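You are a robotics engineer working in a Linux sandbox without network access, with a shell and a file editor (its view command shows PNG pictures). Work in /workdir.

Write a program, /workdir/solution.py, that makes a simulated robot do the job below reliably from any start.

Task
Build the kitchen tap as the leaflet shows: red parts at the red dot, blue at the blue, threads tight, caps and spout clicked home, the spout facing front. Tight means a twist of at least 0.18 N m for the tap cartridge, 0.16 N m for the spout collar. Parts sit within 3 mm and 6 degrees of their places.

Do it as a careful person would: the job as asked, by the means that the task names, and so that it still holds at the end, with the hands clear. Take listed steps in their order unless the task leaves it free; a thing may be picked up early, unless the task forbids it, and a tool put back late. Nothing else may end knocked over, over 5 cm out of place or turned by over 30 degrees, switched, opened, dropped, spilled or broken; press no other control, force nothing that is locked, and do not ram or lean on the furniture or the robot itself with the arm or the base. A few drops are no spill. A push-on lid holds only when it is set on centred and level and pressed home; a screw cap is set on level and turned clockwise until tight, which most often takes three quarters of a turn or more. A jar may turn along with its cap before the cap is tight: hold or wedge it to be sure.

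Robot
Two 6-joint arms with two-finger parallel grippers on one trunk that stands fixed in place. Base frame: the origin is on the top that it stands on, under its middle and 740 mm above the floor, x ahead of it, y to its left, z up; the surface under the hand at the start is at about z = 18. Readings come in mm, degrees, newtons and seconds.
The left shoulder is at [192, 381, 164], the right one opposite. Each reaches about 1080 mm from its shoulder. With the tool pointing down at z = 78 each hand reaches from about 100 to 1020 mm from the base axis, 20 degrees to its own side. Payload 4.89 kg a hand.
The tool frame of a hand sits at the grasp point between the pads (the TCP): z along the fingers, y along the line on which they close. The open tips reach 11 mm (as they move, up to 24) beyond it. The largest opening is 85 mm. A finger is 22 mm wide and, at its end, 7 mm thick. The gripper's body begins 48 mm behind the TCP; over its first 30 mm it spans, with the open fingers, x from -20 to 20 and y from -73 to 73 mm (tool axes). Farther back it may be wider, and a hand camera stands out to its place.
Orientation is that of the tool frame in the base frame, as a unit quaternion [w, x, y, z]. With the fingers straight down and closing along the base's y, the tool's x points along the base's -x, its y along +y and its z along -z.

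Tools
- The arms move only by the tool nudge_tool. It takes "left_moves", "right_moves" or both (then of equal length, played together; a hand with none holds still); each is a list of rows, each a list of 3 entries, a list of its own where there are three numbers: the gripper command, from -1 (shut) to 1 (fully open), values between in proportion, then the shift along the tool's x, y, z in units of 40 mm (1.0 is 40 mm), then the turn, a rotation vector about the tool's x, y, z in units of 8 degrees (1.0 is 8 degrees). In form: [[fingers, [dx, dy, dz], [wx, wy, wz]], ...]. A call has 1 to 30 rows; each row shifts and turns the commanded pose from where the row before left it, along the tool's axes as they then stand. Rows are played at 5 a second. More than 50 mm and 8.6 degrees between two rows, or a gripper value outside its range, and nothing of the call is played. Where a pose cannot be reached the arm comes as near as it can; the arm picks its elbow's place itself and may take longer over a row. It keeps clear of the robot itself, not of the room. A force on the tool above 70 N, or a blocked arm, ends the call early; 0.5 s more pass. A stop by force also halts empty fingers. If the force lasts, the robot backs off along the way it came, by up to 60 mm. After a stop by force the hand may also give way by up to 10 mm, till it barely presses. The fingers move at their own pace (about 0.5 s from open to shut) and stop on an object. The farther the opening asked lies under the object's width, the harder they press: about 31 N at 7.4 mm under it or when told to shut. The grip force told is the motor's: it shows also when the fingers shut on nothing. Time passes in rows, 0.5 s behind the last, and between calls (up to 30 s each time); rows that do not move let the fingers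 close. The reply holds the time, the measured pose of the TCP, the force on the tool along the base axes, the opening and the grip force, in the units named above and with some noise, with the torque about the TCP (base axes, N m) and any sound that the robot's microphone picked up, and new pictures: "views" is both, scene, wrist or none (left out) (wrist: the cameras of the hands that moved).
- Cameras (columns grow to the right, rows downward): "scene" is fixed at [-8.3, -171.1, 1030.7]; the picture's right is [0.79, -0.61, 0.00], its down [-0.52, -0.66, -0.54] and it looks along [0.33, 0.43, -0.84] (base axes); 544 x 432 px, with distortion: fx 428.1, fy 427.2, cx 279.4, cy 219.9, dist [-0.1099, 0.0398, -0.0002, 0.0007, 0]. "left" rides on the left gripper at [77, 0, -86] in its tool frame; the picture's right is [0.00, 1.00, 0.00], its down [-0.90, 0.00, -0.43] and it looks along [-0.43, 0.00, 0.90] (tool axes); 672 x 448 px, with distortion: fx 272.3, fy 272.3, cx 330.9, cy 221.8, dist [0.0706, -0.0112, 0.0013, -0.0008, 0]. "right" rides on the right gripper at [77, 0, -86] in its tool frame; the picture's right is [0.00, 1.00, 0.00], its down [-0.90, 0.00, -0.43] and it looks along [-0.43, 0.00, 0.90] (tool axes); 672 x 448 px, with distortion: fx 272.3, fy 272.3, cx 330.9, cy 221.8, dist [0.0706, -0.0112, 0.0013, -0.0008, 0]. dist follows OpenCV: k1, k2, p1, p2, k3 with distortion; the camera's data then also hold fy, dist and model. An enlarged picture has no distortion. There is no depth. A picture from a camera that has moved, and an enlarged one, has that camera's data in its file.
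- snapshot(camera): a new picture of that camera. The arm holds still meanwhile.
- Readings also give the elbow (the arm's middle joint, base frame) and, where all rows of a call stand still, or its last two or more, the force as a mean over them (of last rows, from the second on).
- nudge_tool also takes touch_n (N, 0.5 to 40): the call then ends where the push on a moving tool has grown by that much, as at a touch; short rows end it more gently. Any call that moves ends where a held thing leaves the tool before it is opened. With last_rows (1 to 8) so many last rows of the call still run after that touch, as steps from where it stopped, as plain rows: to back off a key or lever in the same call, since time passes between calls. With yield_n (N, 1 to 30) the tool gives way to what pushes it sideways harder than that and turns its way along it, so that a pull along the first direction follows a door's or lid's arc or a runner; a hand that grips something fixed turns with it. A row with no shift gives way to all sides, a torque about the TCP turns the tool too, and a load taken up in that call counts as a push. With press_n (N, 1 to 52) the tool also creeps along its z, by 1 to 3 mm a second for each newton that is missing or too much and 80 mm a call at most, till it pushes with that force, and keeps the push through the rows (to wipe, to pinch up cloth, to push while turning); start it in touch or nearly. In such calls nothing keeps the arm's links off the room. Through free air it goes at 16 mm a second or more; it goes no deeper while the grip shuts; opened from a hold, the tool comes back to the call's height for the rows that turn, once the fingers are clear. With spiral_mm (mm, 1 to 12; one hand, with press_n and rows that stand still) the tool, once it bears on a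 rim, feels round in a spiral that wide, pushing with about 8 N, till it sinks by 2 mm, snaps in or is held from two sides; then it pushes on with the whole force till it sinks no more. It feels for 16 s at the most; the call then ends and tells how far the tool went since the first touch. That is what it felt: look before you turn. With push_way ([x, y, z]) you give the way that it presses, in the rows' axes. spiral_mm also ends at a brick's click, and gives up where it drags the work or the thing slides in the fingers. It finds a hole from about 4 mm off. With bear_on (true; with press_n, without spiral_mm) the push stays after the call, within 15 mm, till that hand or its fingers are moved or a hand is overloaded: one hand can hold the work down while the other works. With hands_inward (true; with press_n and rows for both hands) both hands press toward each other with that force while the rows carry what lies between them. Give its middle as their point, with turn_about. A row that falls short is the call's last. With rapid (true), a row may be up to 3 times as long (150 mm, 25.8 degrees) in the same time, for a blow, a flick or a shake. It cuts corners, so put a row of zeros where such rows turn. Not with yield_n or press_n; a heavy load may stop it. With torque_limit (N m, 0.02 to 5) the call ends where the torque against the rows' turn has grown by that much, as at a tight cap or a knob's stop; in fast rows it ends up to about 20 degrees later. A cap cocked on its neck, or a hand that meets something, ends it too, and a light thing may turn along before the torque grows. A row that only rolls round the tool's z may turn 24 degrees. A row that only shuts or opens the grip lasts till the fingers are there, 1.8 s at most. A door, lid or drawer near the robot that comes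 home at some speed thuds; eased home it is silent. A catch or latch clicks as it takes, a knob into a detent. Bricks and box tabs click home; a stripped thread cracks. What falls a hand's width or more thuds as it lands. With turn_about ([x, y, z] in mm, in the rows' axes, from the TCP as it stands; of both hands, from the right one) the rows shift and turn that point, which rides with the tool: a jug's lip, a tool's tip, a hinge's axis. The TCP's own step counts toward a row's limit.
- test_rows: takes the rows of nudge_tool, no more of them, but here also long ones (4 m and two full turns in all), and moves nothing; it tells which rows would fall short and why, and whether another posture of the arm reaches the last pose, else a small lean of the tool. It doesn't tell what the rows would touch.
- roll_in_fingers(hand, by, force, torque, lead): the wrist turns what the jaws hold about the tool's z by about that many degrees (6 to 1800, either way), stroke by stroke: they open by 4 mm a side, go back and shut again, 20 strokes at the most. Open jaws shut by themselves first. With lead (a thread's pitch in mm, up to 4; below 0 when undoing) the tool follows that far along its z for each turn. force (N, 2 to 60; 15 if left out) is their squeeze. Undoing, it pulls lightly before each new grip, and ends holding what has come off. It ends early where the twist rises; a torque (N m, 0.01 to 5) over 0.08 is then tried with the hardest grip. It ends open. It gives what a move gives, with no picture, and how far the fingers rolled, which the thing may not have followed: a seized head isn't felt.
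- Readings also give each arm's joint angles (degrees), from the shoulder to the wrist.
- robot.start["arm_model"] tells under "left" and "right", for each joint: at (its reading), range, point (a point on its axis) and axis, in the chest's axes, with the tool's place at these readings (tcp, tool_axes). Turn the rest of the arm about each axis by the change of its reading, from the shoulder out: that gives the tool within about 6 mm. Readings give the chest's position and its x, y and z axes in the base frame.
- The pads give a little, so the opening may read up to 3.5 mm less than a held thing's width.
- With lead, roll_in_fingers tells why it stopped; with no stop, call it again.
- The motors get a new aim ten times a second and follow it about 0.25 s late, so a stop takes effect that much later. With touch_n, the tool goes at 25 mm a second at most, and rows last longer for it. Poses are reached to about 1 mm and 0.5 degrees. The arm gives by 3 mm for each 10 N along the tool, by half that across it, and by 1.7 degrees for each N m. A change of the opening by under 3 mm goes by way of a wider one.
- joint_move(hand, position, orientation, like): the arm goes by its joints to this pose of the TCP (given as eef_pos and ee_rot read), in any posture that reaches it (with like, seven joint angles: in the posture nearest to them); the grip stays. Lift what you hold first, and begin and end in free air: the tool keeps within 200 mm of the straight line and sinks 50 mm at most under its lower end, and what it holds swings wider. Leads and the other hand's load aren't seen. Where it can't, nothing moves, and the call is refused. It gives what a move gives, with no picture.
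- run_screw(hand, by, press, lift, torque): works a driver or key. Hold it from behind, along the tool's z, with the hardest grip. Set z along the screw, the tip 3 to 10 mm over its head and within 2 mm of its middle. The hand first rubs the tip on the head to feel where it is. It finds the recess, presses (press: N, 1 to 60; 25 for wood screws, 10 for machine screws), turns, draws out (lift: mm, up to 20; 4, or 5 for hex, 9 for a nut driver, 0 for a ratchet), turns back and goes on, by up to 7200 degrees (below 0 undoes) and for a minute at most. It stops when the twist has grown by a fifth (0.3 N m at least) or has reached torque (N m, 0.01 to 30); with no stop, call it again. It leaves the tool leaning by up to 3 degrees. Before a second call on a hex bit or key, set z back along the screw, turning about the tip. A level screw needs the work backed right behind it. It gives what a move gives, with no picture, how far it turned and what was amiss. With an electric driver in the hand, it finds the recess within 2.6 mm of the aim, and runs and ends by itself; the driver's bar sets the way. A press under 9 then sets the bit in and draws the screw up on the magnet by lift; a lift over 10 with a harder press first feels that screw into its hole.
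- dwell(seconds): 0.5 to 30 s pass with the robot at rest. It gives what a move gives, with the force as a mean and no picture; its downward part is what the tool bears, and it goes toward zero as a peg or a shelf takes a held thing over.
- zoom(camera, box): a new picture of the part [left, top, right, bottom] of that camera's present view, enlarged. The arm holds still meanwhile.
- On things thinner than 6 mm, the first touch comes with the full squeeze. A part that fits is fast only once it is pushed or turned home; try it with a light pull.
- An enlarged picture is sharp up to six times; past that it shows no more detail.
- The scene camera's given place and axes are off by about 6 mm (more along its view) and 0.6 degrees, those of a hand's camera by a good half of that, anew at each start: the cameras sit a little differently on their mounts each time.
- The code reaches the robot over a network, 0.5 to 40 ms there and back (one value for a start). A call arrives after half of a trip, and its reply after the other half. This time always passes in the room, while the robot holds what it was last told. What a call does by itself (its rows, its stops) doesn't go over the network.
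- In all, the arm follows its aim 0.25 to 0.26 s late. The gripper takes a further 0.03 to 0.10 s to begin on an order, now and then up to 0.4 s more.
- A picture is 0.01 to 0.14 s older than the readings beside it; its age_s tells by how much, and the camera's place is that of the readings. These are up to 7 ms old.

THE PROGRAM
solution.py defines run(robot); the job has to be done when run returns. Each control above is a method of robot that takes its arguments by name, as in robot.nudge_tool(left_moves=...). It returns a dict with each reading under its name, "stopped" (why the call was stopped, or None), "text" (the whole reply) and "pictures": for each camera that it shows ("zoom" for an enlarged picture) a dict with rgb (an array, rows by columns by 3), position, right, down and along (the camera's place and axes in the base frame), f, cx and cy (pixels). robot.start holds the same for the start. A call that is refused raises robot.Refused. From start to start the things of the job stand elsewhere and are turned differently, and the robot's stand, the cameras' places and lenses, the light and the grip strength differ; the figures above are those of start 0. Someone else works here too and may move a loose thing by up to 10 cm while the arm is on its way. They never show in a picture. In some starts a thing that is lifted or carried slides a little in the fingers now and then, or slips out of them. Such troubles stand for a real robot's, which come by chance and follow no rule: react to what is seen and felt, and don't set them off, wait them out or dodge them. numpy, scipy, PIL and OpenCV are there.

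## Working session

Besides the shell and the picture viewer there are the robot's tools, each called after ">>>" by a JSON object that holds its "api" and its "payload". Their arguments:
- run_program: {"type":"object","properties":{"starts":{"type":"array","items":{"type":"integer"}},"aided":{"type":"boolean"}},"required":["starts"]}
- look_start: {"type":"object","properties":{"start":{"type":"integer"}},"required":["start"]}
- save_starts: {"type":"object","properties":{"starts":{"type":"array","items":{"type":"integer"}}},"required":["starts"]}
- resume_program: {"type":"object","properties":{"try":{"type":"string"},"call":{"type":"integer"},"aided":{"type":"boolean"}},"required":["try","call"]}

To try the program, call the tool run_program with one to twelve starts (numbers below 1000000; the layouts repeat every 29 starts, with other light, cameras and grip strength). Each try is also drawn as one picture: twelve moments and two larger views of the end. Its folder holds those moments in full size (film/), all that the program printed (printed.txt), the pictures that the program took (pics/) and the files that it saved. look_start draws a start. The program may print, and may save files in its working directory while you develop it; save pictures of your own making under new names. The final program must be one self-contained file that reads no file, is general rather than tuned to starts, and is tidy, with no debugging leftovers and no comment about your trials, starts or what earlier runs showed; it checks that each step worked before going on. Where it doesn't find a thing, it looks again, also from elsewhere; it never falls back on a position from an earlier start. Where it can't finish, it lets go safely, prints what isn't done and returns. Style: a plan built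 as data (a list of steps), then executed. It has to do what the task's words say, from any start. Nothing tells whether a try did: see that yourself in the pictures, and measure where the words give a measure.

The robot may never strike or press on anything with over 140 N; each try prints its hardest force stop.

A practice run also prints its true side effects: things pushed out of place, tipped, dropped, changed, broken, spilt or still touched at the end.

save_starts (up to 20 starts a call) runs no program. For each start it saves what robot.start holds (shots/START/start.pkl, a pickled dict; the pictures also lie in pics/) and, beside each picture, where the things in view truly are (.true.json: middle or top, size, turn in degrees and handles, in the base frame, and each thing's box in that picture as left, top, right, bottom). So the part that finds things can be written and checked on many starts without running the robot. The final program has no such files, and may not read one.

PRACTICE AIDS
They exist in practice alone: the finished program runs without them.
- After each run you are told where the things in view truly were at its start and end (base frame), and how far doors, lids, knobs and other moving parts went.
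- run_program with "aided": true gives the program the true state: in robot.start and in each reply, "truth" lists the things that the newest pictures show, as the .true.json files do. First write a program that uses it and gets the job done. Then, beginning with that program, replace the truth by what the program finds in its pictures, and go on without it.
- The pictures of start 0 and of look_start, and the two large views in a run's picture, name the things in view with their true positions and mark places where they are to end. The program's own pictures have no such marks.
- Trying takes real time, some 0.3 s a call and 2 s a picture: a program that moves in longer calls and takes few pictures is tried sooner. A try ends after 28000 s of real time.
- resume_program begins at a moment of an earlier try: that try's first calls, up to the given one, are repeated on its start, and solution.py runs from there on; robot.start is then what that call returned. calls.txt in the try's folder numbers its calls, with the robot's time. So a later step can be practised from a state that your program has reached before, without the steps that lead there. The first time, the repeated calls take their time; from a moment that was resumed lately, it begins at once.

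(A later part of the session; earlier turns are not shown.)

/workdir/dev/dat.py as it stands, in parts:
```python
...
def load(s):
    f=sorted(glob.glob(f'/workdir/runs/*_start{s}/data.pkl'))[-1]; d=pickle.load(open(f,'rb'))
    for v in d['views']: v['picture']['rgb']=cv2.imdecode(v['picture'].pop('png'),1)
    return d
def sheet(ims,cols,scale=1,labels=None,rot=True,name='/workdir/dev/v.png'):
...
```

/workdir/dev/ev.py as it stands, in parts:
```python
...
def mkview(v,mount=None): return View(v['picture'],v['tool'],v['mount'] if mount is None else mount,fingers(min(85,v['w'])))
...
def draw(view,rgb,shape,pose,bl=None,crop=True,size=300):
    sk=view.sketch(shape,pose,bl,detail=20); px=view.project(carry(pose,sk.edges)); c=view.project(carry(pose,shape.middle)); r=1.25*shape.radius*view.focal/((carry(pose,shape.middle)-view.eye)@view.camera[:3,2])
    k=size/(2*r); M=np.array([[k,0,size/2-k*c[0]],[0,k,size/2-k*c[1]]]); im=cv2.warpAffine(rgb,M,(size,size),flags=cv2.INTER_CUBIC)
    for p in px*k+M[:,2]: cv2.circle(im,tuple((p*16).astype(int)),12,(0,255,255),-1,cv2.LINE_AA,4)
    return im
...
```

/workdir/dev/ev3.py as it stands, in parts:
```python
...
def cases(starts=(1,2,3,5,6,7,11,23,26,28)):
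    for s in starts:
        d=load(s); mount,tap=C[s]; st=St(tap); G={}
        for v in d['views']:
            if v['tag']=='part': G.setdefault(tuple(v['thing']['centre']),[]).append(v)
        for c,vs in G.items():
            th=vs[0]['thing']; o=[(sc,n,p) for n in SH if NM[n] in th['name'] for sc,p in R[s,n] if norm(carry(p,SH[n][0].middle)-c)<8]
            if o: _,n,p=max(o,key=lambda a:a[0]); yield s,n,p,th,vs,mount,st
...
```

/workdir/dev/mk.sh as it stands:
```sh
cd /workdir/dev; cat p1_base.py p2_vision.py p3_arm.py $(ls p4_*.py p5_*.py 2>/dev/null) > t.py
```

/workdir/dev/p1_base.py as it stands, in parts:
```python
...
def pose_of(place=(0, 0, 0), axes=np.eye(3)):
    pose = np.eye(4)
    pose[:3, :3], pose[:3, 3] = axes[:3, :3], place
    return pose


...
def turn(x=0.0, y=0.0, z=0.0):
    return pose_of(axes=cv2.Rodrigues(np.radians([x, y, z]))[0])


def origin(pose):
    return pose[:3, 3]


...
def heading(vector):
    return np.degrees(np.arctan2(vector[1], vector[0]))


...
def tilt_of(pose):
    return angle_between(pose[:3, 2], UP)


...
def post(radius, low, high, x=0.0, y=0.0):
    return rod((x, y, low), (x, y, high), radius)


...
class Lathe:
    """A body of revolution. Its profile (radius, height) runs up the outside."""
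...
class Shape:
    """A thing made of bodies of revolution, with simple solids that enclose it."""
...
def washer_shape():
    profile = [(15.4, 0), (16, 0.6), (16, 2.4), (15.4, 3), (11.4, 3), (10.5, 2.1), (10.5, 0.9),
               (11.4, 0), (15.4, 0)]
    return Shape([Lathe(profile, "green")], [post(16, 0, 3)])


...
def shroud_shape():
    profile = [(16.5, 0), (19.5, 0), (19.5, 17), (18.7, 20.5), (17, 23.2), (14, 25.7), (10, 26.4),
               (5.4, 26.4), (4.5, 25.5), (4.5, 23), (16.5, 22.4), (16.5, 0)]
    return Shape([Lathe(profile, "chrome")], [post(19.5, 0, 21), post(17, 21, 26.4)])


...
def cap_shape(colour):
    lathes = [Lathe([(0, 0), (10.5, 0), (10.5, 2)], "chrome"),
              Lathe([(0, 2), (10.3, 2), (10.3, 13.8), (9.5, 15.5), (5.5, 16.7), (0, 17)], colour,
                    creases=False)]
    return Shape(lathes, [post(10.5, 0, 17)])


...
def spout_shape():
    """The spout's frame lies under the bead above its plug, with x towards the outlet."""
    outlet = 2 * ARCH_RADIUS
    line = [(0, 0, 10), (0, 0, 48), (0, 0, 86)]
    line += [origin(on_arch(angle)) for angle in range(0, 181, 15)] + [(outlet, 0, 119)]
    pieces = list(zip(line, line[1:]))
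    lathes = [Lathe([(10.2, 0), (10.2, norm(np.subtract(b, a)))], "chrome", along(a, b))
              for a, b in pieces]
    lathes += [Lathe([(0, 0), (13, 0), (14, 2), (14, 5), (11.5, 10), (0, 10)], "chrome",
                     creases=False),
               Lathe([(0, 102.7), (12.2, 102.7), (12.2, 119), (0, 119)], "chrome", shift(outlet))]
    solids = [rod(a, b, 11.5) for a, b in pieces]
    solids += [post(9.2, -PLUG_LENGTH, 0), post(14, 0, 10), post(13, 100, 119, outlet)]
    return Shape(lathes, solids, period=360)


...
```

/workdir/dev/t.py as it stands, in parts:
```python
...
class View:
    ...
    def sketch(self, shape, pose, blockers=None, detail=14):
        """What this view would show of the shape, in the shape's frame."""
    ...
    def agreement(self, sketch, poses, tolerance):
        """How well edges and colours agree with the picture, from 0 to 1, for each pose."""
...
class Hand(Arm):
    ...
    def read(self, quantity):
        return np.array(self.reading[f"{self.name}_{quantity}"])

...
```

View /workdir/dev/v.png

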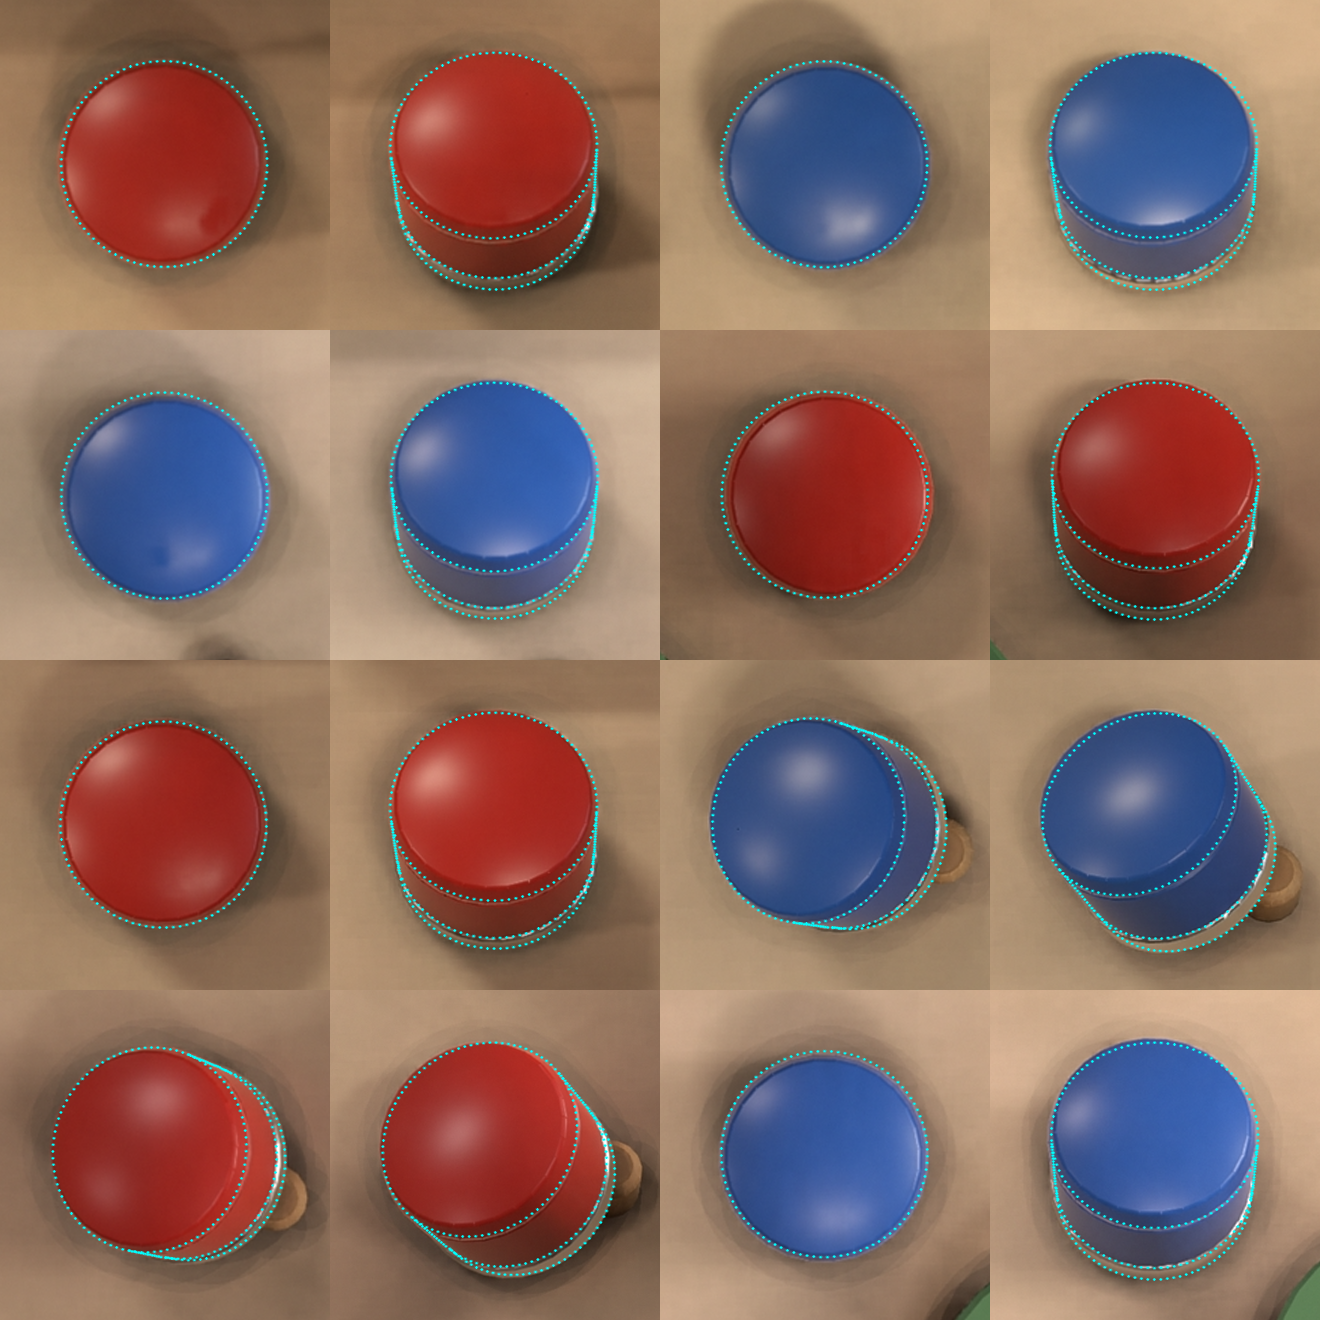

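```bash
cd /workdir/dev; cat > prof.py <<'E'
from ev3 import *
def cem(x,sd,score,tols,n=60):
    rng=np.random.default_rng(0); x=np.array(x,float); sd=np.diag(sd)
    for tol in tols:
        X=x+rng.normal(size=(n,len(sd)))@sd; sc=np.array([score(a,tol) for a in X]); L=X[np.argsort(-sc)[:12]]
        sd=(L-x)/np.sqrt(12); x=L.mean(0)
    return x,sc.max()
def opt(kind,mk,x,sd,floor,most=10):
    K=[]
    for s,n,p,th,vs,mount,st in cases():
        if kind in n and len(K)<most:
            K.append([[mkview(v,mount) for v in vs],'red' if n[0]=='r' else 'blue',p if th['tilt']>2 else pose_of(origin(p),turn(z=heading(p[:3,0]))),th,vs])
    for it in range(2):
        for k in K:
            t=k[3]['tilt']>2; m=fit(k[0],mk(x,k[1]),k[2],(1.5,1.5,0,10*t,10*t,3),CAMERA_POLE,floor=floor,rounds=20); k[2]=m.pose
            if t: print(round(m.score,2),round(tilt_of(m.pose),1),k[3]['tilt'],end=' | ')
        def score(x,tol):
            sh=mk(x,'red'); return np.mean([v.agreement(v.sketch(sh,k[2]),k[2][None],tol)[0,0] for k in K for v in k[0]])
        x,sc=cem(x,sd,score,np.geomspace(.5,.2,6)); print(kind,x,sc)
    return [draw(v,b['picture']['rgb'],mk(x,'red'),k[2],size=330) for k in K for v,b in zip(k[0],k[4])][:4]
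E
cat > /tmp/a.py <<'E'
from prof import *
ims=[]
ims+=opt('cap',lambda x,c:Shape([Lathe([(0,0),(x[0],0),(x[0],x[1])],'chrome'),Lathe([(0,x[1]),(x[0],x[1]),(x[0],x[2]),(x[3],x[2]),(x[3],x[4]),(5.5,16.5),(0,17)],c)],[post(10.5,0,17)]),[10.4,2.6,13,9.7,15],[.1,.4,.4,.2,.4],26)
ims+=opt('washer',lambda x,c:Shape([Lathe([(x[0]-.5,0),(x[0],.5),(x[0],2.5),(x[0]-.5,3),(x[1]+x[2],3),(x[1],3-x[2]),(x[1],x[2]),(x[1]+x[2],0),(x[0]-.5,0)],'green')],[post(16,0,3)]),[16,10.5,.9],[.2,.3,.2],35)
ims+=opt('shroud',lambda x,c:Shape([Lathe([(16.5,0),(x[0],0),(x[0],17),(x[1],20.5),(x[2],23.2),(x[3],25.7),(10,x[4]),(x[5],x[4]),(x[6],x[4]-.9),(x[6],23),(16.5,22.4),(16.5,0)],'chrome')],[post(19.5,0,21),post(17,21,26.4)]),[19.5,18.7,17,14,26.4,5.4,4.5],[.2,.3,.3,.3,.3,.2,.2],26)
ims+=opt('collar',lambda x,c:Shape([Lathe([(17,0),(x[0],0),(x[0],x[1]),(x[2],18),(x[3],18),(x[4],x[5]),(x[4],x[6]),(17,x[6]),(17,0)],'chrome')],[post(21.5,0,18)]),[21.4,17.2,20.7,11.2,9.6,16.5,14.5],[.3,.3,.2,.2,.2,.3,.4],26)
sheet(ims,4)
E
OMP_NUM_THREADS=1 python3 - < /tmp/a.py
```

```text
0.91 21.0 20 | 0.92 19.5 20 | 0.89 24.1 24 | cap [10.25  2.2  12.02  9.77 14.94] 0.6558193369164688
0.94 20.6 20 | 0.94 20.8 20 | 0.93 24.8 24 | cap [10.25  2.55 11.85  9.78 15.03] 0.6817540149572123
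washer [15.93 10.22  0.78] 0.6990228270385986
washer [15.93 10.21  0.79] 0.7490787080417047
shroud [19.5  18.71 17.15 13.84 26.56  5.39  4.48] 0.6890681839445669
shroud [19.52 18.74 17.16 13.67 26.6   5.39  4.47] 0.6839222184656691
collar [20.86 17.21 20.81 11.28  9.68 16.51 14.62] 0.7659224307610799
collar [20.88 17.15 20.8  11.29  9.65 16.48 14.87] 0.7880486562123468
```

View /workdir/dev/v.png

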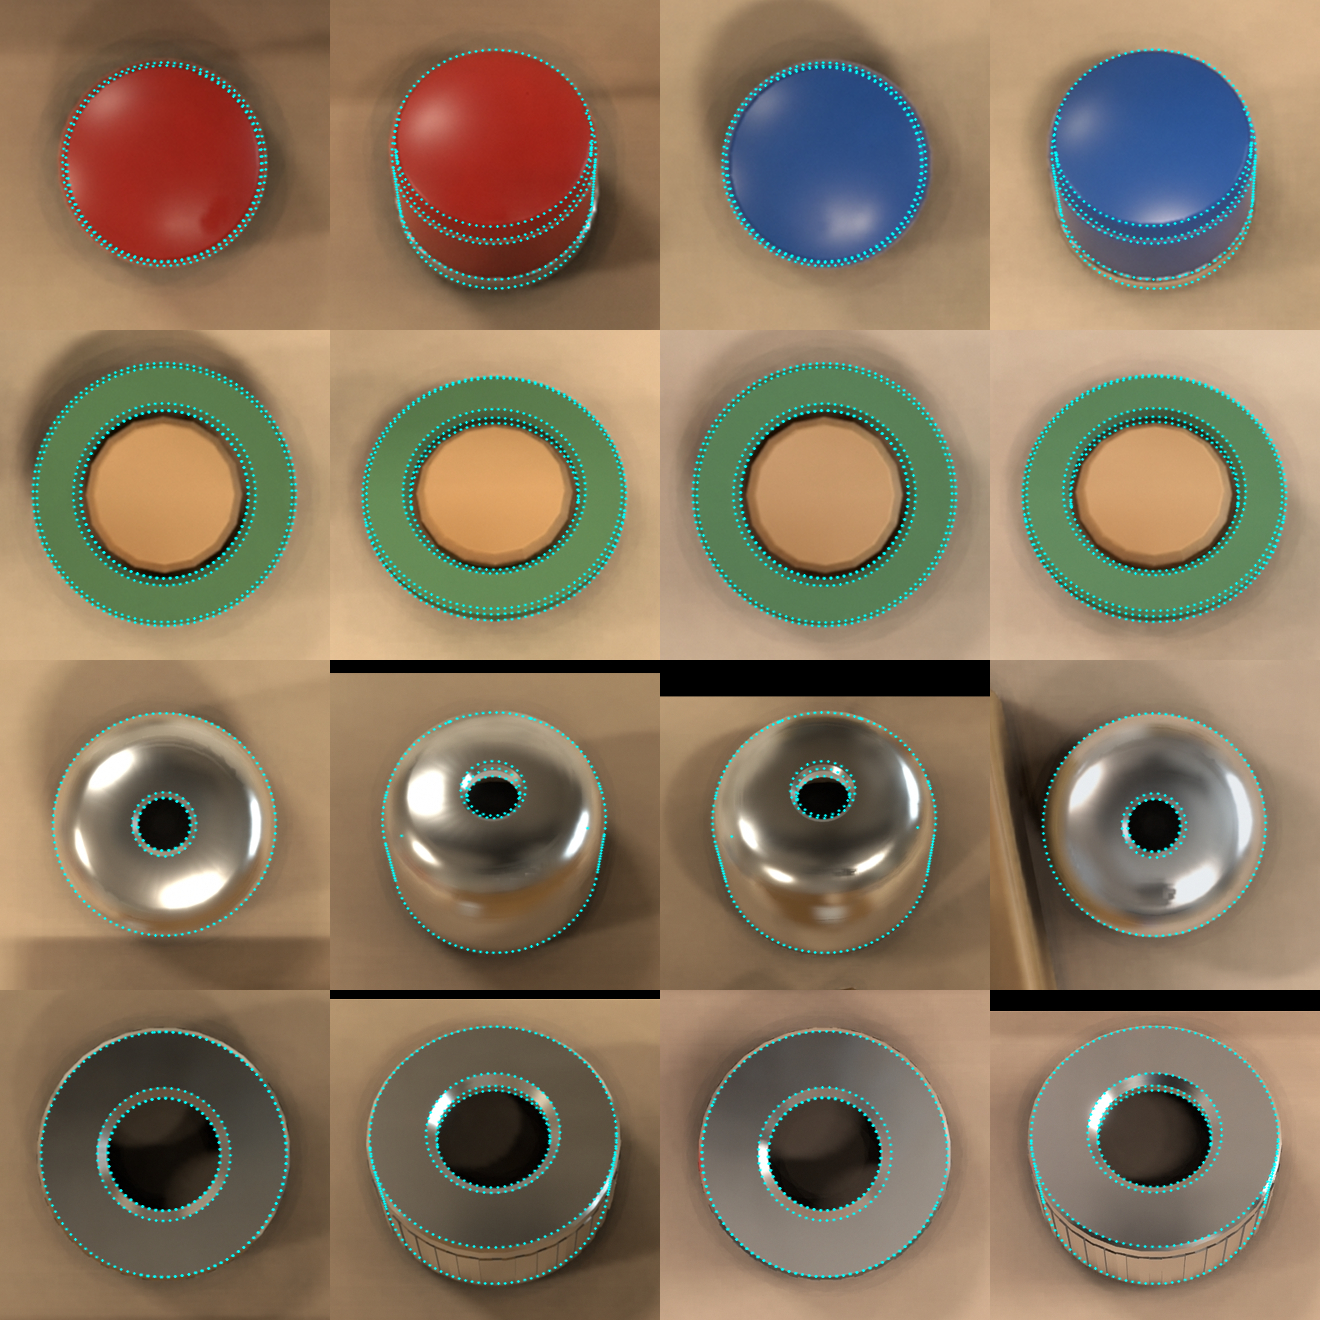

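```bash
cd /workdir/dev; python3 - <<'E'
s=open('p1_base.py').read()
s=s.replace("""[(15.4, 0), (16, 0.6), (16, 2.4), (15.4, 3), (11.4, 3), (10.5, 2.1), (10.5, 0.9),
               (11.4, 0), (15.4, 0)]""","""[(15.4, 0), (15.9, 0.5), (15.9, 2.5), (15.4, 3), (11, 3), (10.2, 2.2), (10.2, 0.8),
               (11, 0), (15.4, 0)]""")
s=s.replace("""    lathes = [Lathe([(0, 0), (10.5, 0), (10.5, 2)], "chrome"),
              Lathe([(0, 2), (10.3, 2), (10.3, 13.8), (9.5, 15.5), (5.5, 16.7), (0, 17)], colour,
                    creases=False)]
    return Shape(lathes, [post(10.5, 0, 17)])""","""    button = [(0, 2.5), (10.3, 2.5), (10.3, 11.9), (9.8, 11.9), (9.8, 15), (5.5, 16.5), (0, 17)]
    lathes = [Lathe([(0, 0), (10.3, 0), (10.3, 2.5)], "chrome"), Lathe(button, colour)]
    return Shape(lathes, [post(10.4, 0, 15), post(6, 15, 17)])""")
s=s.replace("""(17, 23.2), (14, 25.7), (10, 26.4),
               (5.4, 26.4), (4.5, 25.5)""","""(17.1, 23.2), (13.7, 25.7), (10, 26.6),
               (5.4, 26.6), (4.5, 25.7)""")
s=s.replace("""Lathe([(0, 0), (13, 0), (14, 2), (14, 5), (11.5, 10), (0, 10)], "chrome",
                     creases=False),""","""Lathe([(0, 0), (13.7, 0), (13.7, 2), (11.1, 9), (0, 9)], "chrome"),""")
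open('p1_base.py','w').write(s)
E
sh mk.sh; cat ../runs/015_start20/printed.txt | cut -c1-260; cut -c1-420 ../runs/009_start0/printed.txt | grep -v '^grip' | head -50; sed -n '/^def ext/,$p' ../runs/009_start0/solution.py
```

```text
22 [-0.8  1.   0.3] [0. 0. 0.] [-26.4 -25.8  98.6  72.8  90.  -26.4] every row is in reach ["right joints allow a turn about the tool's z of: [200.0, -140.0]"]
9 [1.  0.3 0.5] [ 0.2 -0.1 -0.2] [ -6.1 -16.6  78.9  47.   91.4  -5.7] every row is in reach ["left joints allow a turn about the tool's z of: [170.0, -180.0]"]
12 [-3.8 -1.5 -1.3] [-0.3  0.1  0.4] [ 13.6  -2.8 114.5  86.6  84.3  12. ] every row is in reach ["left joints allow a turn about the tool's z of: [180.0, -160.0]"]
3 [-0.   1.2  0.1] [-0.   0.1 -0.2] [ 13.   -2.7 114.1  86.4  84.3  12. ] every row is in reach ["left joints allow a turn about the tool's z of: [180.0, -160.0]"]
jm 1.4 [-0.2 -0.5  0.1] [ 0.23 -0.23  0.11]
dw [ 0.  -0.4  0.4] [ 0.11 -0.11  0.11]
mv [-0.2  0.  -0.3] [ 0.11 -0.11  0.11]
still [-0.4 -0.1 -1.5] [ 0.11 -0.11  0.11]
mv [0.4 0.8 1.6] [-0.23  0.34 -0.34]
still [0.4 0.8 1.7] [-0.23  0.34 -0.34]
mv [-0.3 -1.1 -0.4] [ 0.11 -0.11  0.11]
still [-0.2 -0.9 -0.2] [ 0.11 -0.11  0.11]
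jm 0.8 [-0.2  0.5 -0.3] [ 0.23 -0.11  0.11]
dw [-0.2  0.5 -0.3] [ 0.11 -0.11  0.11]
 2.4 [-300.3, 760.0, 399.9] [-0.002, 0.94, -0.342, 0.0] F [0.1, 0.5, 0.0] T [-0.04, -0.03, -0.02] w 85.2 0.1 [-152.5, -1.6, 0.0, 83.8, 82.2, 89.8, -12.5] None []
[233.  45. 230.] 11.7 [234.2, 44.0, 225.0] [-0.003, 0.499, 0.867, -0.004] F [0.1, 0.7, -0.1] T [-0.01, -0.01, -0.02] w 3.2 26.0 [53.6, 0.8, 0.0, 107.2, 107.6, 89.7, 113.4] None ["right joints allow a turn about the tool's z of: [60.0, -280.0]"]
washer 16.1 [328.6, 138.1, 153.1] [-0.006, 0.092, 0.996, -0.006] F [-0.2, -0.8, 3.1] T [0.0, 0.03, 0.03] w 3.2 25.9 [51.7, 21.0, 0.0, 93.8, 113.9, 89.8, 62.3] None ["right joints allow a turn about the tool's z of: [110.0, -230.0]", 'stops so far: 1, the hardest at 70 N']
washer 17.7 [328.6, 138.2, 153.1] [-0.006, 0.092, 0.996, -0.006] F [-0.5, -0.2, 6.0] T [-0.02, -0.01, -0.01] w 3.2 25.9 [51.7, 21.0, 0.0, 93.8, 113.9, 89.8, 62.3] None ["right joints allow a turn about the tool's z of: [110.0, -230.0]", 'stops so far: 1, the hardest at 70 N']
[328.6 138.1 213.1] 20.1 [326.2, 139.4, 214.0] [-0.006, 0.092, 0.996, -0.006] F [0.1, 0.3, -0.4] T [0.01, 0.01, 0.0] w 39.9 0.0 [52.0, 18.2, 0.0, 88.2, 105.5, 89.8, 62.6] None ["right joints allow a turn about the tool's z of: [110.0, -230.0]", 'stops so far: 1, the hardest at 70 N']
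[]
[222. -16. 230.] 30.3 [223.4, -16.3, 230.2] [-0.002, 0.001, 1.0, 0.0] F [-0.1, -0.3, -1.5] T [0.0, 0.0, -0.01] w 22.7 30.9 [50.0, -8.2, 0.0, 114.9, 106.6, 89.9, 50.0] None ["right joints allow a turn about the tool's z of: [120.0, -220.0]", 'stops so far: 1, the hardest at 70 N']
cart 35.5 [348.0, 155.0, 148.5] [-0.001, 0.001, 1.0, 0.0] F [-0.8, -2.1, 7.3] T [-0.08, 0.02, 0.06] w 22.7 30.5 [51.3, 23.9, 0.0, 90.5, 114.4, 89.9, 51.4] None ["right joints allow a turn about the tool's z of: [120.0, -220.0]", 'stops so far: 1, the hardest at 70 N']
cart 37.0 [348.0, 155.0, 148.5] [-0.001, 0.001, 1.0, 0.0] F [-1.6, -0.4, 3.8] T [-0.04, 0.0, 0.01] w 22.7 30.8 [51.3, 23.9, 0.0, 90.5, 114.4, 89.9, 51.4] None ["right joints allow a turn about the tool's z of: [120.0, -220.0]", 'stops so far: 1, the hardest at 70 N']
roll 103.2 [347.8, 154.1, 143.8] [0.006, 0.767, 0.642, 0.0] F [0.2, 0.4, 0.4] T [-0.02, -0.01, -0.02] w 34.8 0.0 [51.6, 24.2, 0.0, 90.7, 114.7, 90.7, 151.8] None ['stops so far: 1, the hardest at 70 N', 'fingers rolled: 1180.0', 'strokes: 8']
roll 143.2 [347.5, 155.6, 142.2] [0.0, 0.822, -0.569, 0.009] F [0.2, -0.6, 0.3] T [0.01, 0.01, 0.0] w 34.8 0.0 [51.8, 24.3, 0.0, 90.9, 115.4, 90.9, -58.8] the twist at the wrist rose to the torque asked for ['stops so far: 1, the hardest at 70 N', 'fingers rolled: 260.0', 'strokes: 5', 'stopped: the twist at the wrist rose to the torque asked for']
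[347.5 155.6 202.2] 145.0 [348.0, 155.3, 202.0] [-0.001, 0.822, -0.569, 0.008] F [0.1, -0.3, 0.0] T [0.0, 0.01, 0.03] w 34.8 0.2 [51.8, 21.4, 0.0, 85.8, 107.3, 91.0, -58.8] None ["right joints allow a turn about the tool's z of: [230.0, -110.0]", 'stops so far: 1, the hardest at 70 N']
[('tap cartridge', [348.0, 155.0, 121.0], 99.0, 0)]
[426. 181. 230.] 155.8 [427.3, 180.6, 229.7] [0.001, -0.001, 1.0, -0.001] F [0.7, -0.7, -1.2] T [0.02, -0.02, -0.01] w 38.8 31.2 [47.6, 28.8, 0.0, 70.7, 99.4, 90.1, 47.6] None ["right joints allow a turn about the tool's z of: [120.0, -220.0]", 'stops so far: 1, the hardest at 70 N']
shroud 165.7 [347.7, 154.3, 133.8] [0.002, 0.004, 1.0, 0.004] F [-0.1, 1.1, 0.0] T [0.0, 0.0, 0.0] w 38.8 30.7 [51.3, 24.4, 0.0, 92.3, 117.3, 89.8, 51.7] stopped in row 5 (right hand): it sank and bears again, or is held from two sides; the commanded pose is now the measured one ["right joints allow a turn about the tool's z of: [120.0, -220.0]", 'the right tool went since the first touch: [-0.5, -1.1, -0.2]', 'stops
shroud 168.2 [347.8, 154.3, 133.8] [0.003, 0.004, 1.0, 0.004] F [-0.7, -0.9, 4.5] T [-0.08, 0.03, -0.04] w 38.8 30.9 [51.3, 24.4, 0.0, 92.3, 117.3, 89.9, 51.7] None ["right joints allow a turn about the tool's z of: [120.0, -220.0]", 'stops so far: 1, the hardest at 70 N']
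[347.8 154.3 193.7] 170.6 [347.5, 151.3, 191.6] [0.002, 0.004, 1.0, 0.004] F [0.5, -0.4, 0.1] T [-0.01, 0.01, 0.0] w 47.7 0.0 [51.1, 21.0, 0.0, 88.1, 109.6, 89.9, 51.6] None ["right joints allow a turn about the tool's z of: [120.0, -220.0]", 'stops so far: 1, the hardest at 70 N']
[('valve shroud', [348.0, 154.0, 117.0], -15.0, 0), ('tap cartridge', [348.0, 155.0, 121.0], 99.0, 0)]
[251. 167. 230.] 179.4 [250.4, 166.6, 229.6] [0.001, 0.017, 1.0, 0.0] F [-0.2, 0.4, -0.6] T [0.0, -0.02, 0.01] w 58.0 30.0 [59.5, 16.8, 0.0, 87.9, 104.7, 90.1, 61.5] None ["right joints allow a turn about the tool's z of: [110.0, -230.0]", 'stops so far: 1, the hardest at 70 N']
handle 189.0 [347.9, 154.0, 153.3] [0.003, -0.383, 0.924, 0.005] F [0.2, 0.7, 0.8] T [-0.01, 0.02, 0.0] w 58.0 30.6 [51.2, 23.2, 0.0, 90.9, 114.8, 89.6, 6.2] stopped in row 5 (right hand): it sank and bears again, or is held from two sides; the commanded pose is now the measured one ["right joints allow a turn about the tool's z of: [160.0, -180.0]", 'the right tool went since the first touch: [-0.4, -1.0, 0.0]', 'st
handle 191.5 [347.9, 154.1, 153.3] [0.003, -0.383, 0.924, 0.005] F [-1.1, -0.7, 4.9] T [0.01, 0.0, -0.04] w 58.0 30.8 [51.2, 23.2, 0.0, 90.9, 114.8, 89.7, 6.2] None ["right joints allow a turn about the tool's z of: [160.0, -180.0]", 'stops so far: 1, the hardest at 70 N']
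[347.9 154.  213.2] 194.0 [347.8, 154.2, 210.9] [0.003, -0.383, 0.924, 0.005] F [0.7, -0.3, -0.4] T [0.02, -0.03, 0.02] w 65.7 0.1 [51.2, 20.5, 0.0, 85.8, 106.9, 89.7, 6.2] None ["right joints allow a turn about the tool's z of: [160.0, -180.0]", 'stops so far: 1, the hardest at 70 N']
[('valve shroud', [348.0, 154.0, 117.0], -15.0, 0), ('cross handle', [348.0, 155.0, 138.0], 135.0, 0), ('tap cartridge', [348.0, 155.0, 121.0], 99.0, 0)]
[219.  70. 230.] 203.3 [222.1, 69.8, 220.8] [-0.002, 0.0, 1.0, 0.004] F [-0.6, 0.3, 0.0] T [0.0, -0.01, 0.03] w 19.9 30.6 [56.4, 3.4, 0.0, 105.3, 109.0, 89.5, 56.4] None ["right joints allow a turn about the tool's z of: [110.0, -230.0]", 'stops so far: 1, the hardest at 70 N']
cap 208.7 [348.0, 155.2, 182.6] [0.001, -0.001, 1.0, -0.002] F [0.1, 0.9, 0.7] T [-0.02, -0.02, 0.0] w 19.9 30.6 [51.4, 22.2, 0.0, 87.6, 109.7, 90.2, 51.3] stopped in row 5 (right hand): it sank and bears again, or is held from two sides; the commanded pose is now the measured one ["right joints allow a turn about the tool's z of: [120.0, -220.0]", 'the right tool went since the first touch: [0.2, 0.3, -0.6]', 'heard
cap 211.2 [348.0, 155.2, 182.6] [0.002, -0.001, 1.0, -0.001] F [-1.7, -2.6, 15.1] T [-0.1, 0.05, -0.05] w 19.9 30.5 [51.4, 22.2, 0.0, 87.6, 109.8, 90.2, 51.4] None ["right joints allow a turn about the tool's z of: [120.0, -220.0]", 'stops so far: 1, the hardest at 70 N']
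cap 213.7 [348.0, 155.3, 182.6] [0.002, -0.001, 1.0, -0.001] F [-5.1, -4.6, 26.6] T [-0.16, 0.1, 0.0] w 19.9 31.0 [51.5, 22.2, 0.0, 87.7, 109.9, 90.3, 51.4] None ["right joints allow a turn about the tool's z of: [120.0, -220.0]", 'stops so far: 1, the hardest at 70 N']
[348.5 155.7 242.3] 216.9 [348.0, 156.5, 230.6] [0.001, -0.001, 1.0, -0.002] F [-0.5, 0.2, -0.3] T [0.02, -0.01, -0.02] w 30.5 0.1 [51.5, 20.6, 0.0, 82.6, 103.1, 90.2, 51.4] None ["right joints allow a turn about the tool's z of: [120.0, -220.0]", 'stops so far: 1, the hardest at 70 N']
[('valve shroud', [348.0, 154.0, 117.0], -15.0, 0), ('cross handle', [348.0, 155.0, 138.0], 135.0, 0), ('tap cartridge', [348.0, 155.0, 121.0], 99.0, 0), ('index cap', [348.0, 155.0, 154.0], -175.0, 0)]
[246. 267. 230.] 227.1 [246.7, 265.9, 231.9] [0.001, -0.64, 0.768, 0.0] F [0.1, -0.3, -1.1] T [0.03, 0.0, 0.01] w 40.7 30.5 [63.9, 29.6, 0.0, 69.1, 98.9, 90.0, -15.7] None ["right joints allow a turn about the tool's z of: [190.0, -160.0]", 'stops so far: 1, the hardest at 70 N']
collar 234.0 [347.9, 239.9, 128.7] [0.001, 0.707, -0.707, 0.001] F [-0.4, 0.1, 4.7] T [-0.05, 0.02, 0.0] w 40.7 29.9 [55.7, 34.8, 0.0, 76.5, 111.2, 90.1, -34.3] None ["right joints allow a turn about the tool's z of: [210.0, -140.0]", 'stops so far: 1, the hardest at 70 N']
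collar 235.5 [347.9, 239.9, 128.7] [0.001, 0.707, -0.707, 0.001] F [-1.5, -1.4, 6.1] T [-0.08, 0.0, -0.05] w 40.7 30.8 [55.7, 34.8, 0.0, 76.5, 111.2, 90.1, -34.3] None ["right joints allow a turn about the tool's z of: [210.0, -140.0]", 'stops so far: 1, the hardest at 70 N']
roll 296.8 [348.0, 239.6, 125.1] [-0.001, 0.766, 0.642, 0.001] F [0.4, -0.8, -0.3] T [0.03, 0.03, 0.01] w 61.2 0.0 [55.7, 34.8, 0.0, 77.0, 111.9, 89.9, 155.7] None ['stops so far: 1, the hardest at 70 N', 'fingers rolled: 1090.0', 'strokes: 7']
[348.  239.6 185.1] 298.8 [346.8, 239.4, 186.3] [-0.001, 0.766, 0.642, 0.001] F [0.5, -0.4, -0.1] T [0.02, 0.02, -0.03] w 52.3 0.1 [55.7, 32.1, 0.0, 72.0, 104.3, 89.9, 155.8] None ["right joints allow a turn about the tool's z of: [20.0, -330.0]", 'stops so far: 1, the hardest at 70 N']
[('valve shroud', [348.0, 154.0, 117.0], -15.0, 0), ('cross handle', [348.0, 155.0, 138.0], 135.0, 0), ('tap cartridge', [348.0, 155.0, 121.0], 99.0, 0), ('index cap', [348.0, 155.0, 154.0], -175.0, 0), ('spout collar', [348.0, 240.0, 105.0], 8.0, 0)]
def ext(w): return np.sqrt(57.5**2-(w/2-5.7)**2)-33
def run(robot):
    x=X(robot);h='right'
    x.jm('left',[-300,760,400],rz(140)@DOWN,False); x.brief('left')
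    def still(n): return [[x.g[h],[0,0,0],[0,0,0]]]*n
    def pick(P,tip,w,yaw,name):
        R=rz(yaw)@DOWN; z=tip+ext(w)
        x.jm(h,[*P,230],R,False); x.grip(h,w+9); x.jm(h,[*P,z+50],R,False); x.jm(h,[*P,z],R); x.grip(h,0)
        x.goto(h,[*P,230],R); x.cmd=None; x.zz(h,name,np.array([*P,210]),30)
    def press(tag,n,f,**kw):
        x.n(h,still(n),tag,press_n=f,**kw)
    def leave(w,name):
        x.grip(h,w); p=np.array(x.r[h+'_eef_pos']); x.goto(h,p+[0,0,60],RR(x.r[h+'_ee_rot'])); x.zz(h,name+'_done',p-[0,0,25],35)
        print([(t['name'],t['centre'],t['yaw'],t['tilt']) for t in robot.snapshot(camera=h)['truth'] if abs(t['centre'][0]-348)<10 and t['centre'][2]>70])
        x.jm(h,[p[0],p[1],240],RR(x.r[h+'_ee_rot']),False)
    B=[348,155];M=[348,240]
    pick([233,45],35.6,32,-60,'washer')
    x.jm(h,[*B,102+ext(32)+4],DOWN); press('washer',5,4); press('washer',5,4); leave(40,'washer')
    pick([222,-16],34,23,0,'cart')
    x.jm(h,[*B,103+34+ext(23)+4],DOWN); press('cart',10,6); press('cart',5,6)
    x.r=robot.roll_in_fingers(hand=h,by=1800,lead=2,torque=.26); x.brief(h,'roll')
    x.r=robot.roll_in_fingers(hand=h,by=720,lead=2,torque=.26); x.brief(h,'roll')
    leave(34,'cart')
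    pick([426,181],34,39,0,'shroud')
    x.jm(h,[*B,159+8+ext(39)+6],DOWN); press('shroud',5,8,spiral_mm=3); press('shroud',10,6); leave(48,'shroud')
    pick([251,167],30,58,-2,'handle')
    x.jm(h,[*B,159+4+ext(58)+6],rz(45)@DOWN); press('handle',5,8,spiral_mm=3); press('handle',10,6); leave(66,'handle')
    pick([219,70],30,21,0,'cap')
    x.jm(h,[*B,159+4+ext(21)+6],DOWN); press('cap',5,8,spiral_mm=3); press('cap',10,15); press('cap',10,25); leave(30,'cap')
    pick([246,267],32,43,80,'collar')
    x.jm(h,[*M,230],rz(90)@DOWN)
    x.jm(h,[*M,107.5+6+ext(43)+4],rz(90)@DOWN); press('collar',10,6); press('collar',5,6)
    x.r=robot.roll_in_fingers(hand=h,by=1800,lead=2,torque=.24); x.brief(h,'roll')
    leave(52,'collar')
```

```bash
cd /workdir/dev; python3 - <<'E'
import pickle
for s in (0,1,7):
    d=pickle.load(open(f'../shots/{s}/start.pkl','rb'))
    print(d['arm_model']['left']['range'], d['arm_model']['left']['point'][0], d['chest position'])
print([k for k in d]); print(d['text'][:1500])
E
grep -h "" ../runs/010_start0/printed.txt | cut -c1-600 | tail -12; grep -h "washer" ../runs/011_start0/printed.txt | cut -c1-300 | head
```

```text
[[-170.0, 170.0], [-95.0, 112.0], [0.0, 0.0], [2.0, 164.0], [-66.0, 273.0], [-170.0, 170.0], [-175.0, 175.0]] [60.0, 420.0, 0.0] [-0.0, 0.0, 164.2]
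[[-170.0, 170.0], [-95.0, 112.0], [0.0, 0.0], [2.0, 164.0], [-66.0, 273.0], [-170.0, 170.0], [-175.0, 175.0]] [60.0, 420.0, 0.0] [-0.0, -0.1, 164.1]
[[-170.0, 170.0], [-95.0, 112.0], [0.0, 0.0], [2.0, 164.0], [-66.0, 273.0], [-170.0, 170.0], [-175.0, 175.0]] [60.0, 420.0, 0.0] [0.1, 0.1, 163.9]
['stopped', 'text', 'clock', 'left_eef_pos', 'left_ee_rot', 'left_ft_force', 'left_wrist_torque', 'left_width', 'left_grip_force', 'left_joint angles', 'left_elbow', 'right_eef_pos', 'right_ee_rot', 'right_ft_force', 'right_wrist_torque', 'right_width', 'right_grip_force', 'right_joint angles', 'right_elbow', 'chest position', 'chest axes', 'pictures', 'arm_model']
clock: 0.0
left_eef_pos: [318.9, 791.7, 367.5]
left_ee_rot: [0.0, 0.0, 1.0, 0.0]
left_ft_force: [-0.4, 0.1, -0.8]
left_wrist_torque: [0.01, 0.01, 0.05]
left_width: 85.2
left_grip_force: 0.0
left_joint angles: [-72.4, -7.9, 0.0, 94.3, 86.4, 90.0, -72.4]
left_elbow: [51.8, 360.7, 585.8]
right_eef_pos: [384.0, 60.0, 336.8]
right_ee_rot: [0.0, 0.0, 1.0, 0.0]
right_ft_force: [-0.1, -0.1, 0.5]
right_wrist_torque: [-0.04, -0.04, 0.02]
right_width: 85.3
right_grip_force: 0.1
right_joint angles: [42.6, 9.7, 0.0, 80.9, 90.6, 90.0, 42.6]
right_elbow: [110.4, -364.8, 584.0]
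chest position: [0.1, 0.1, 163.9]
chest axes: [[1.0, -0.0002, 0.0], [0.0002, 1.0, 0.0], [0.0, 0.0, 1.0]]
[('spout collar', [348.0, 240.0, 103.0], 20.0, 0), ('tap spout', [506.0, -11.0, 119.0], 50.0, 2)]
grip40 338.8 [347.8, 240.4, 329.8] [0.0, 0.001, 1.0, 0.002] F [0.3, 0.1, -0.6] T [0.01, 0.01, 0.01] w 40.0 0.1 [55.7, 30.8, 0.0, 53.0, 83.9, 89.9, 55.8] None ["right joints allow a turn about the tool's z of: [120.0, -230.0]", 'stops so far: 1, the hardest at 70 N']
grip0 344.3 [465.1, 23.7, 197.5] [-0.016, 0.342, 0.94, 0.006] F [0.0, -0.3, 1.5] T [0.01, 0.04, -0.02] w 20.8 30.6 [33.9, 16.0, 0.0, 93.7, 109.2, 88.1, 73.9] None ["right joints allow a turn about the tool's z of: [100.0, -250.0]", 'stops so far: 1, the hardest at 70 N']
[466.57405267  22.54686612 242.66572256] 347.1 [465.8, 23.6, 242.9] [-0.018, 0.342, 0.939, 0.005] F [-0.7, -0.8, -1.8] T [0.07, 0.08, 0.0] w 20.8 30.4 [33.9, 14.3, 0.0, 88.9, 102.6, 88.0, 73.8] None ["right joints allow a turn about the tool's z of: [100.0, -240.0]", 'stops so far: 1, the hardest at 70 N']
[('spout collar', [348.0, 240.0, 103.0], 20.0, 0), ('tap spout', [508.0, -12.0, 301.0], 50.0, 0)]
[('spout collar', [348.0, 240.0, 103.0], 20.0, 0), ('tap spout', [286.0, 239.0, 243.0], -90.0, 1)]
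spout 359.5 [342.3, 240.2, 296.6] [0.0, 1.0, 0.002, 0.001] F [0.8, 0.4, -2.5] T [-0.06, -0.24, 0.0] w 20.8 30.8 [56.1, 30.1, 0.0, 58.9, 89.0, 90.1, -124.0] None ["right joints allow a turn about the tool's z of: [300.0, -50.0]", 'stops so far: 1, the hardest at 70 N']
spout 362.0 [343.6, 240.0, 271.5] [-0.001, 1.0, 0.001, 0.0] F [4.4, 0.2, 10.9] T [-0.16, 0.05, 0.01] w 20.8 30.9 [56.0, 30.2, 0.0, 62.4, 92.7, 90.0, -124.1] None ["right joints allow a turn about the tool's z of: [300.0, -50.0]", 'heard: snap', 'stops so far: 1, the hardest at 70 N']
spout 364.5 [343.6, 240.0, 271.5] [-0.003, 1.0, 0.001, 0.001] F [2.4, -2.4, 23.9] T [-0.19, 0.09, -0.01] w 20.8 30.6 [56.0, 30.1, 0.0, 62.7, 93.0, 89.9, -124.1] None ["right joints allow a turn about the tool's z of: [300.0, -50.0]", 'stops so far: 1, the hardest at 70 N']
[('spout collar', [348.0, 240.0, 103.0], 20.0, 0), ('tap spout', [288.0, 240.0, 195.0], -90.0, 1)]
grip40 366.3 [345.3, 240.0, 271.8] [-0.002, 1.0, 0.001, -0.001] F [0.3, 0.2, -0.3] T [0.0, -0.02, -0.01] w 40.4 0.0 [55.8, 30.3, 0.0, 62.3, 92.6, 89.8, -124.3] None ["right joints allow a turn about the tool's z of: [300.0, -50.0]", 'stops so far: 1, the hardest at 70 N']
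[('spout collar', [348.0, 240.0, 103.0], 20.0, 0), ('tap spout', [289.0, 239.0, 195.0], -90.0, 0)]
```

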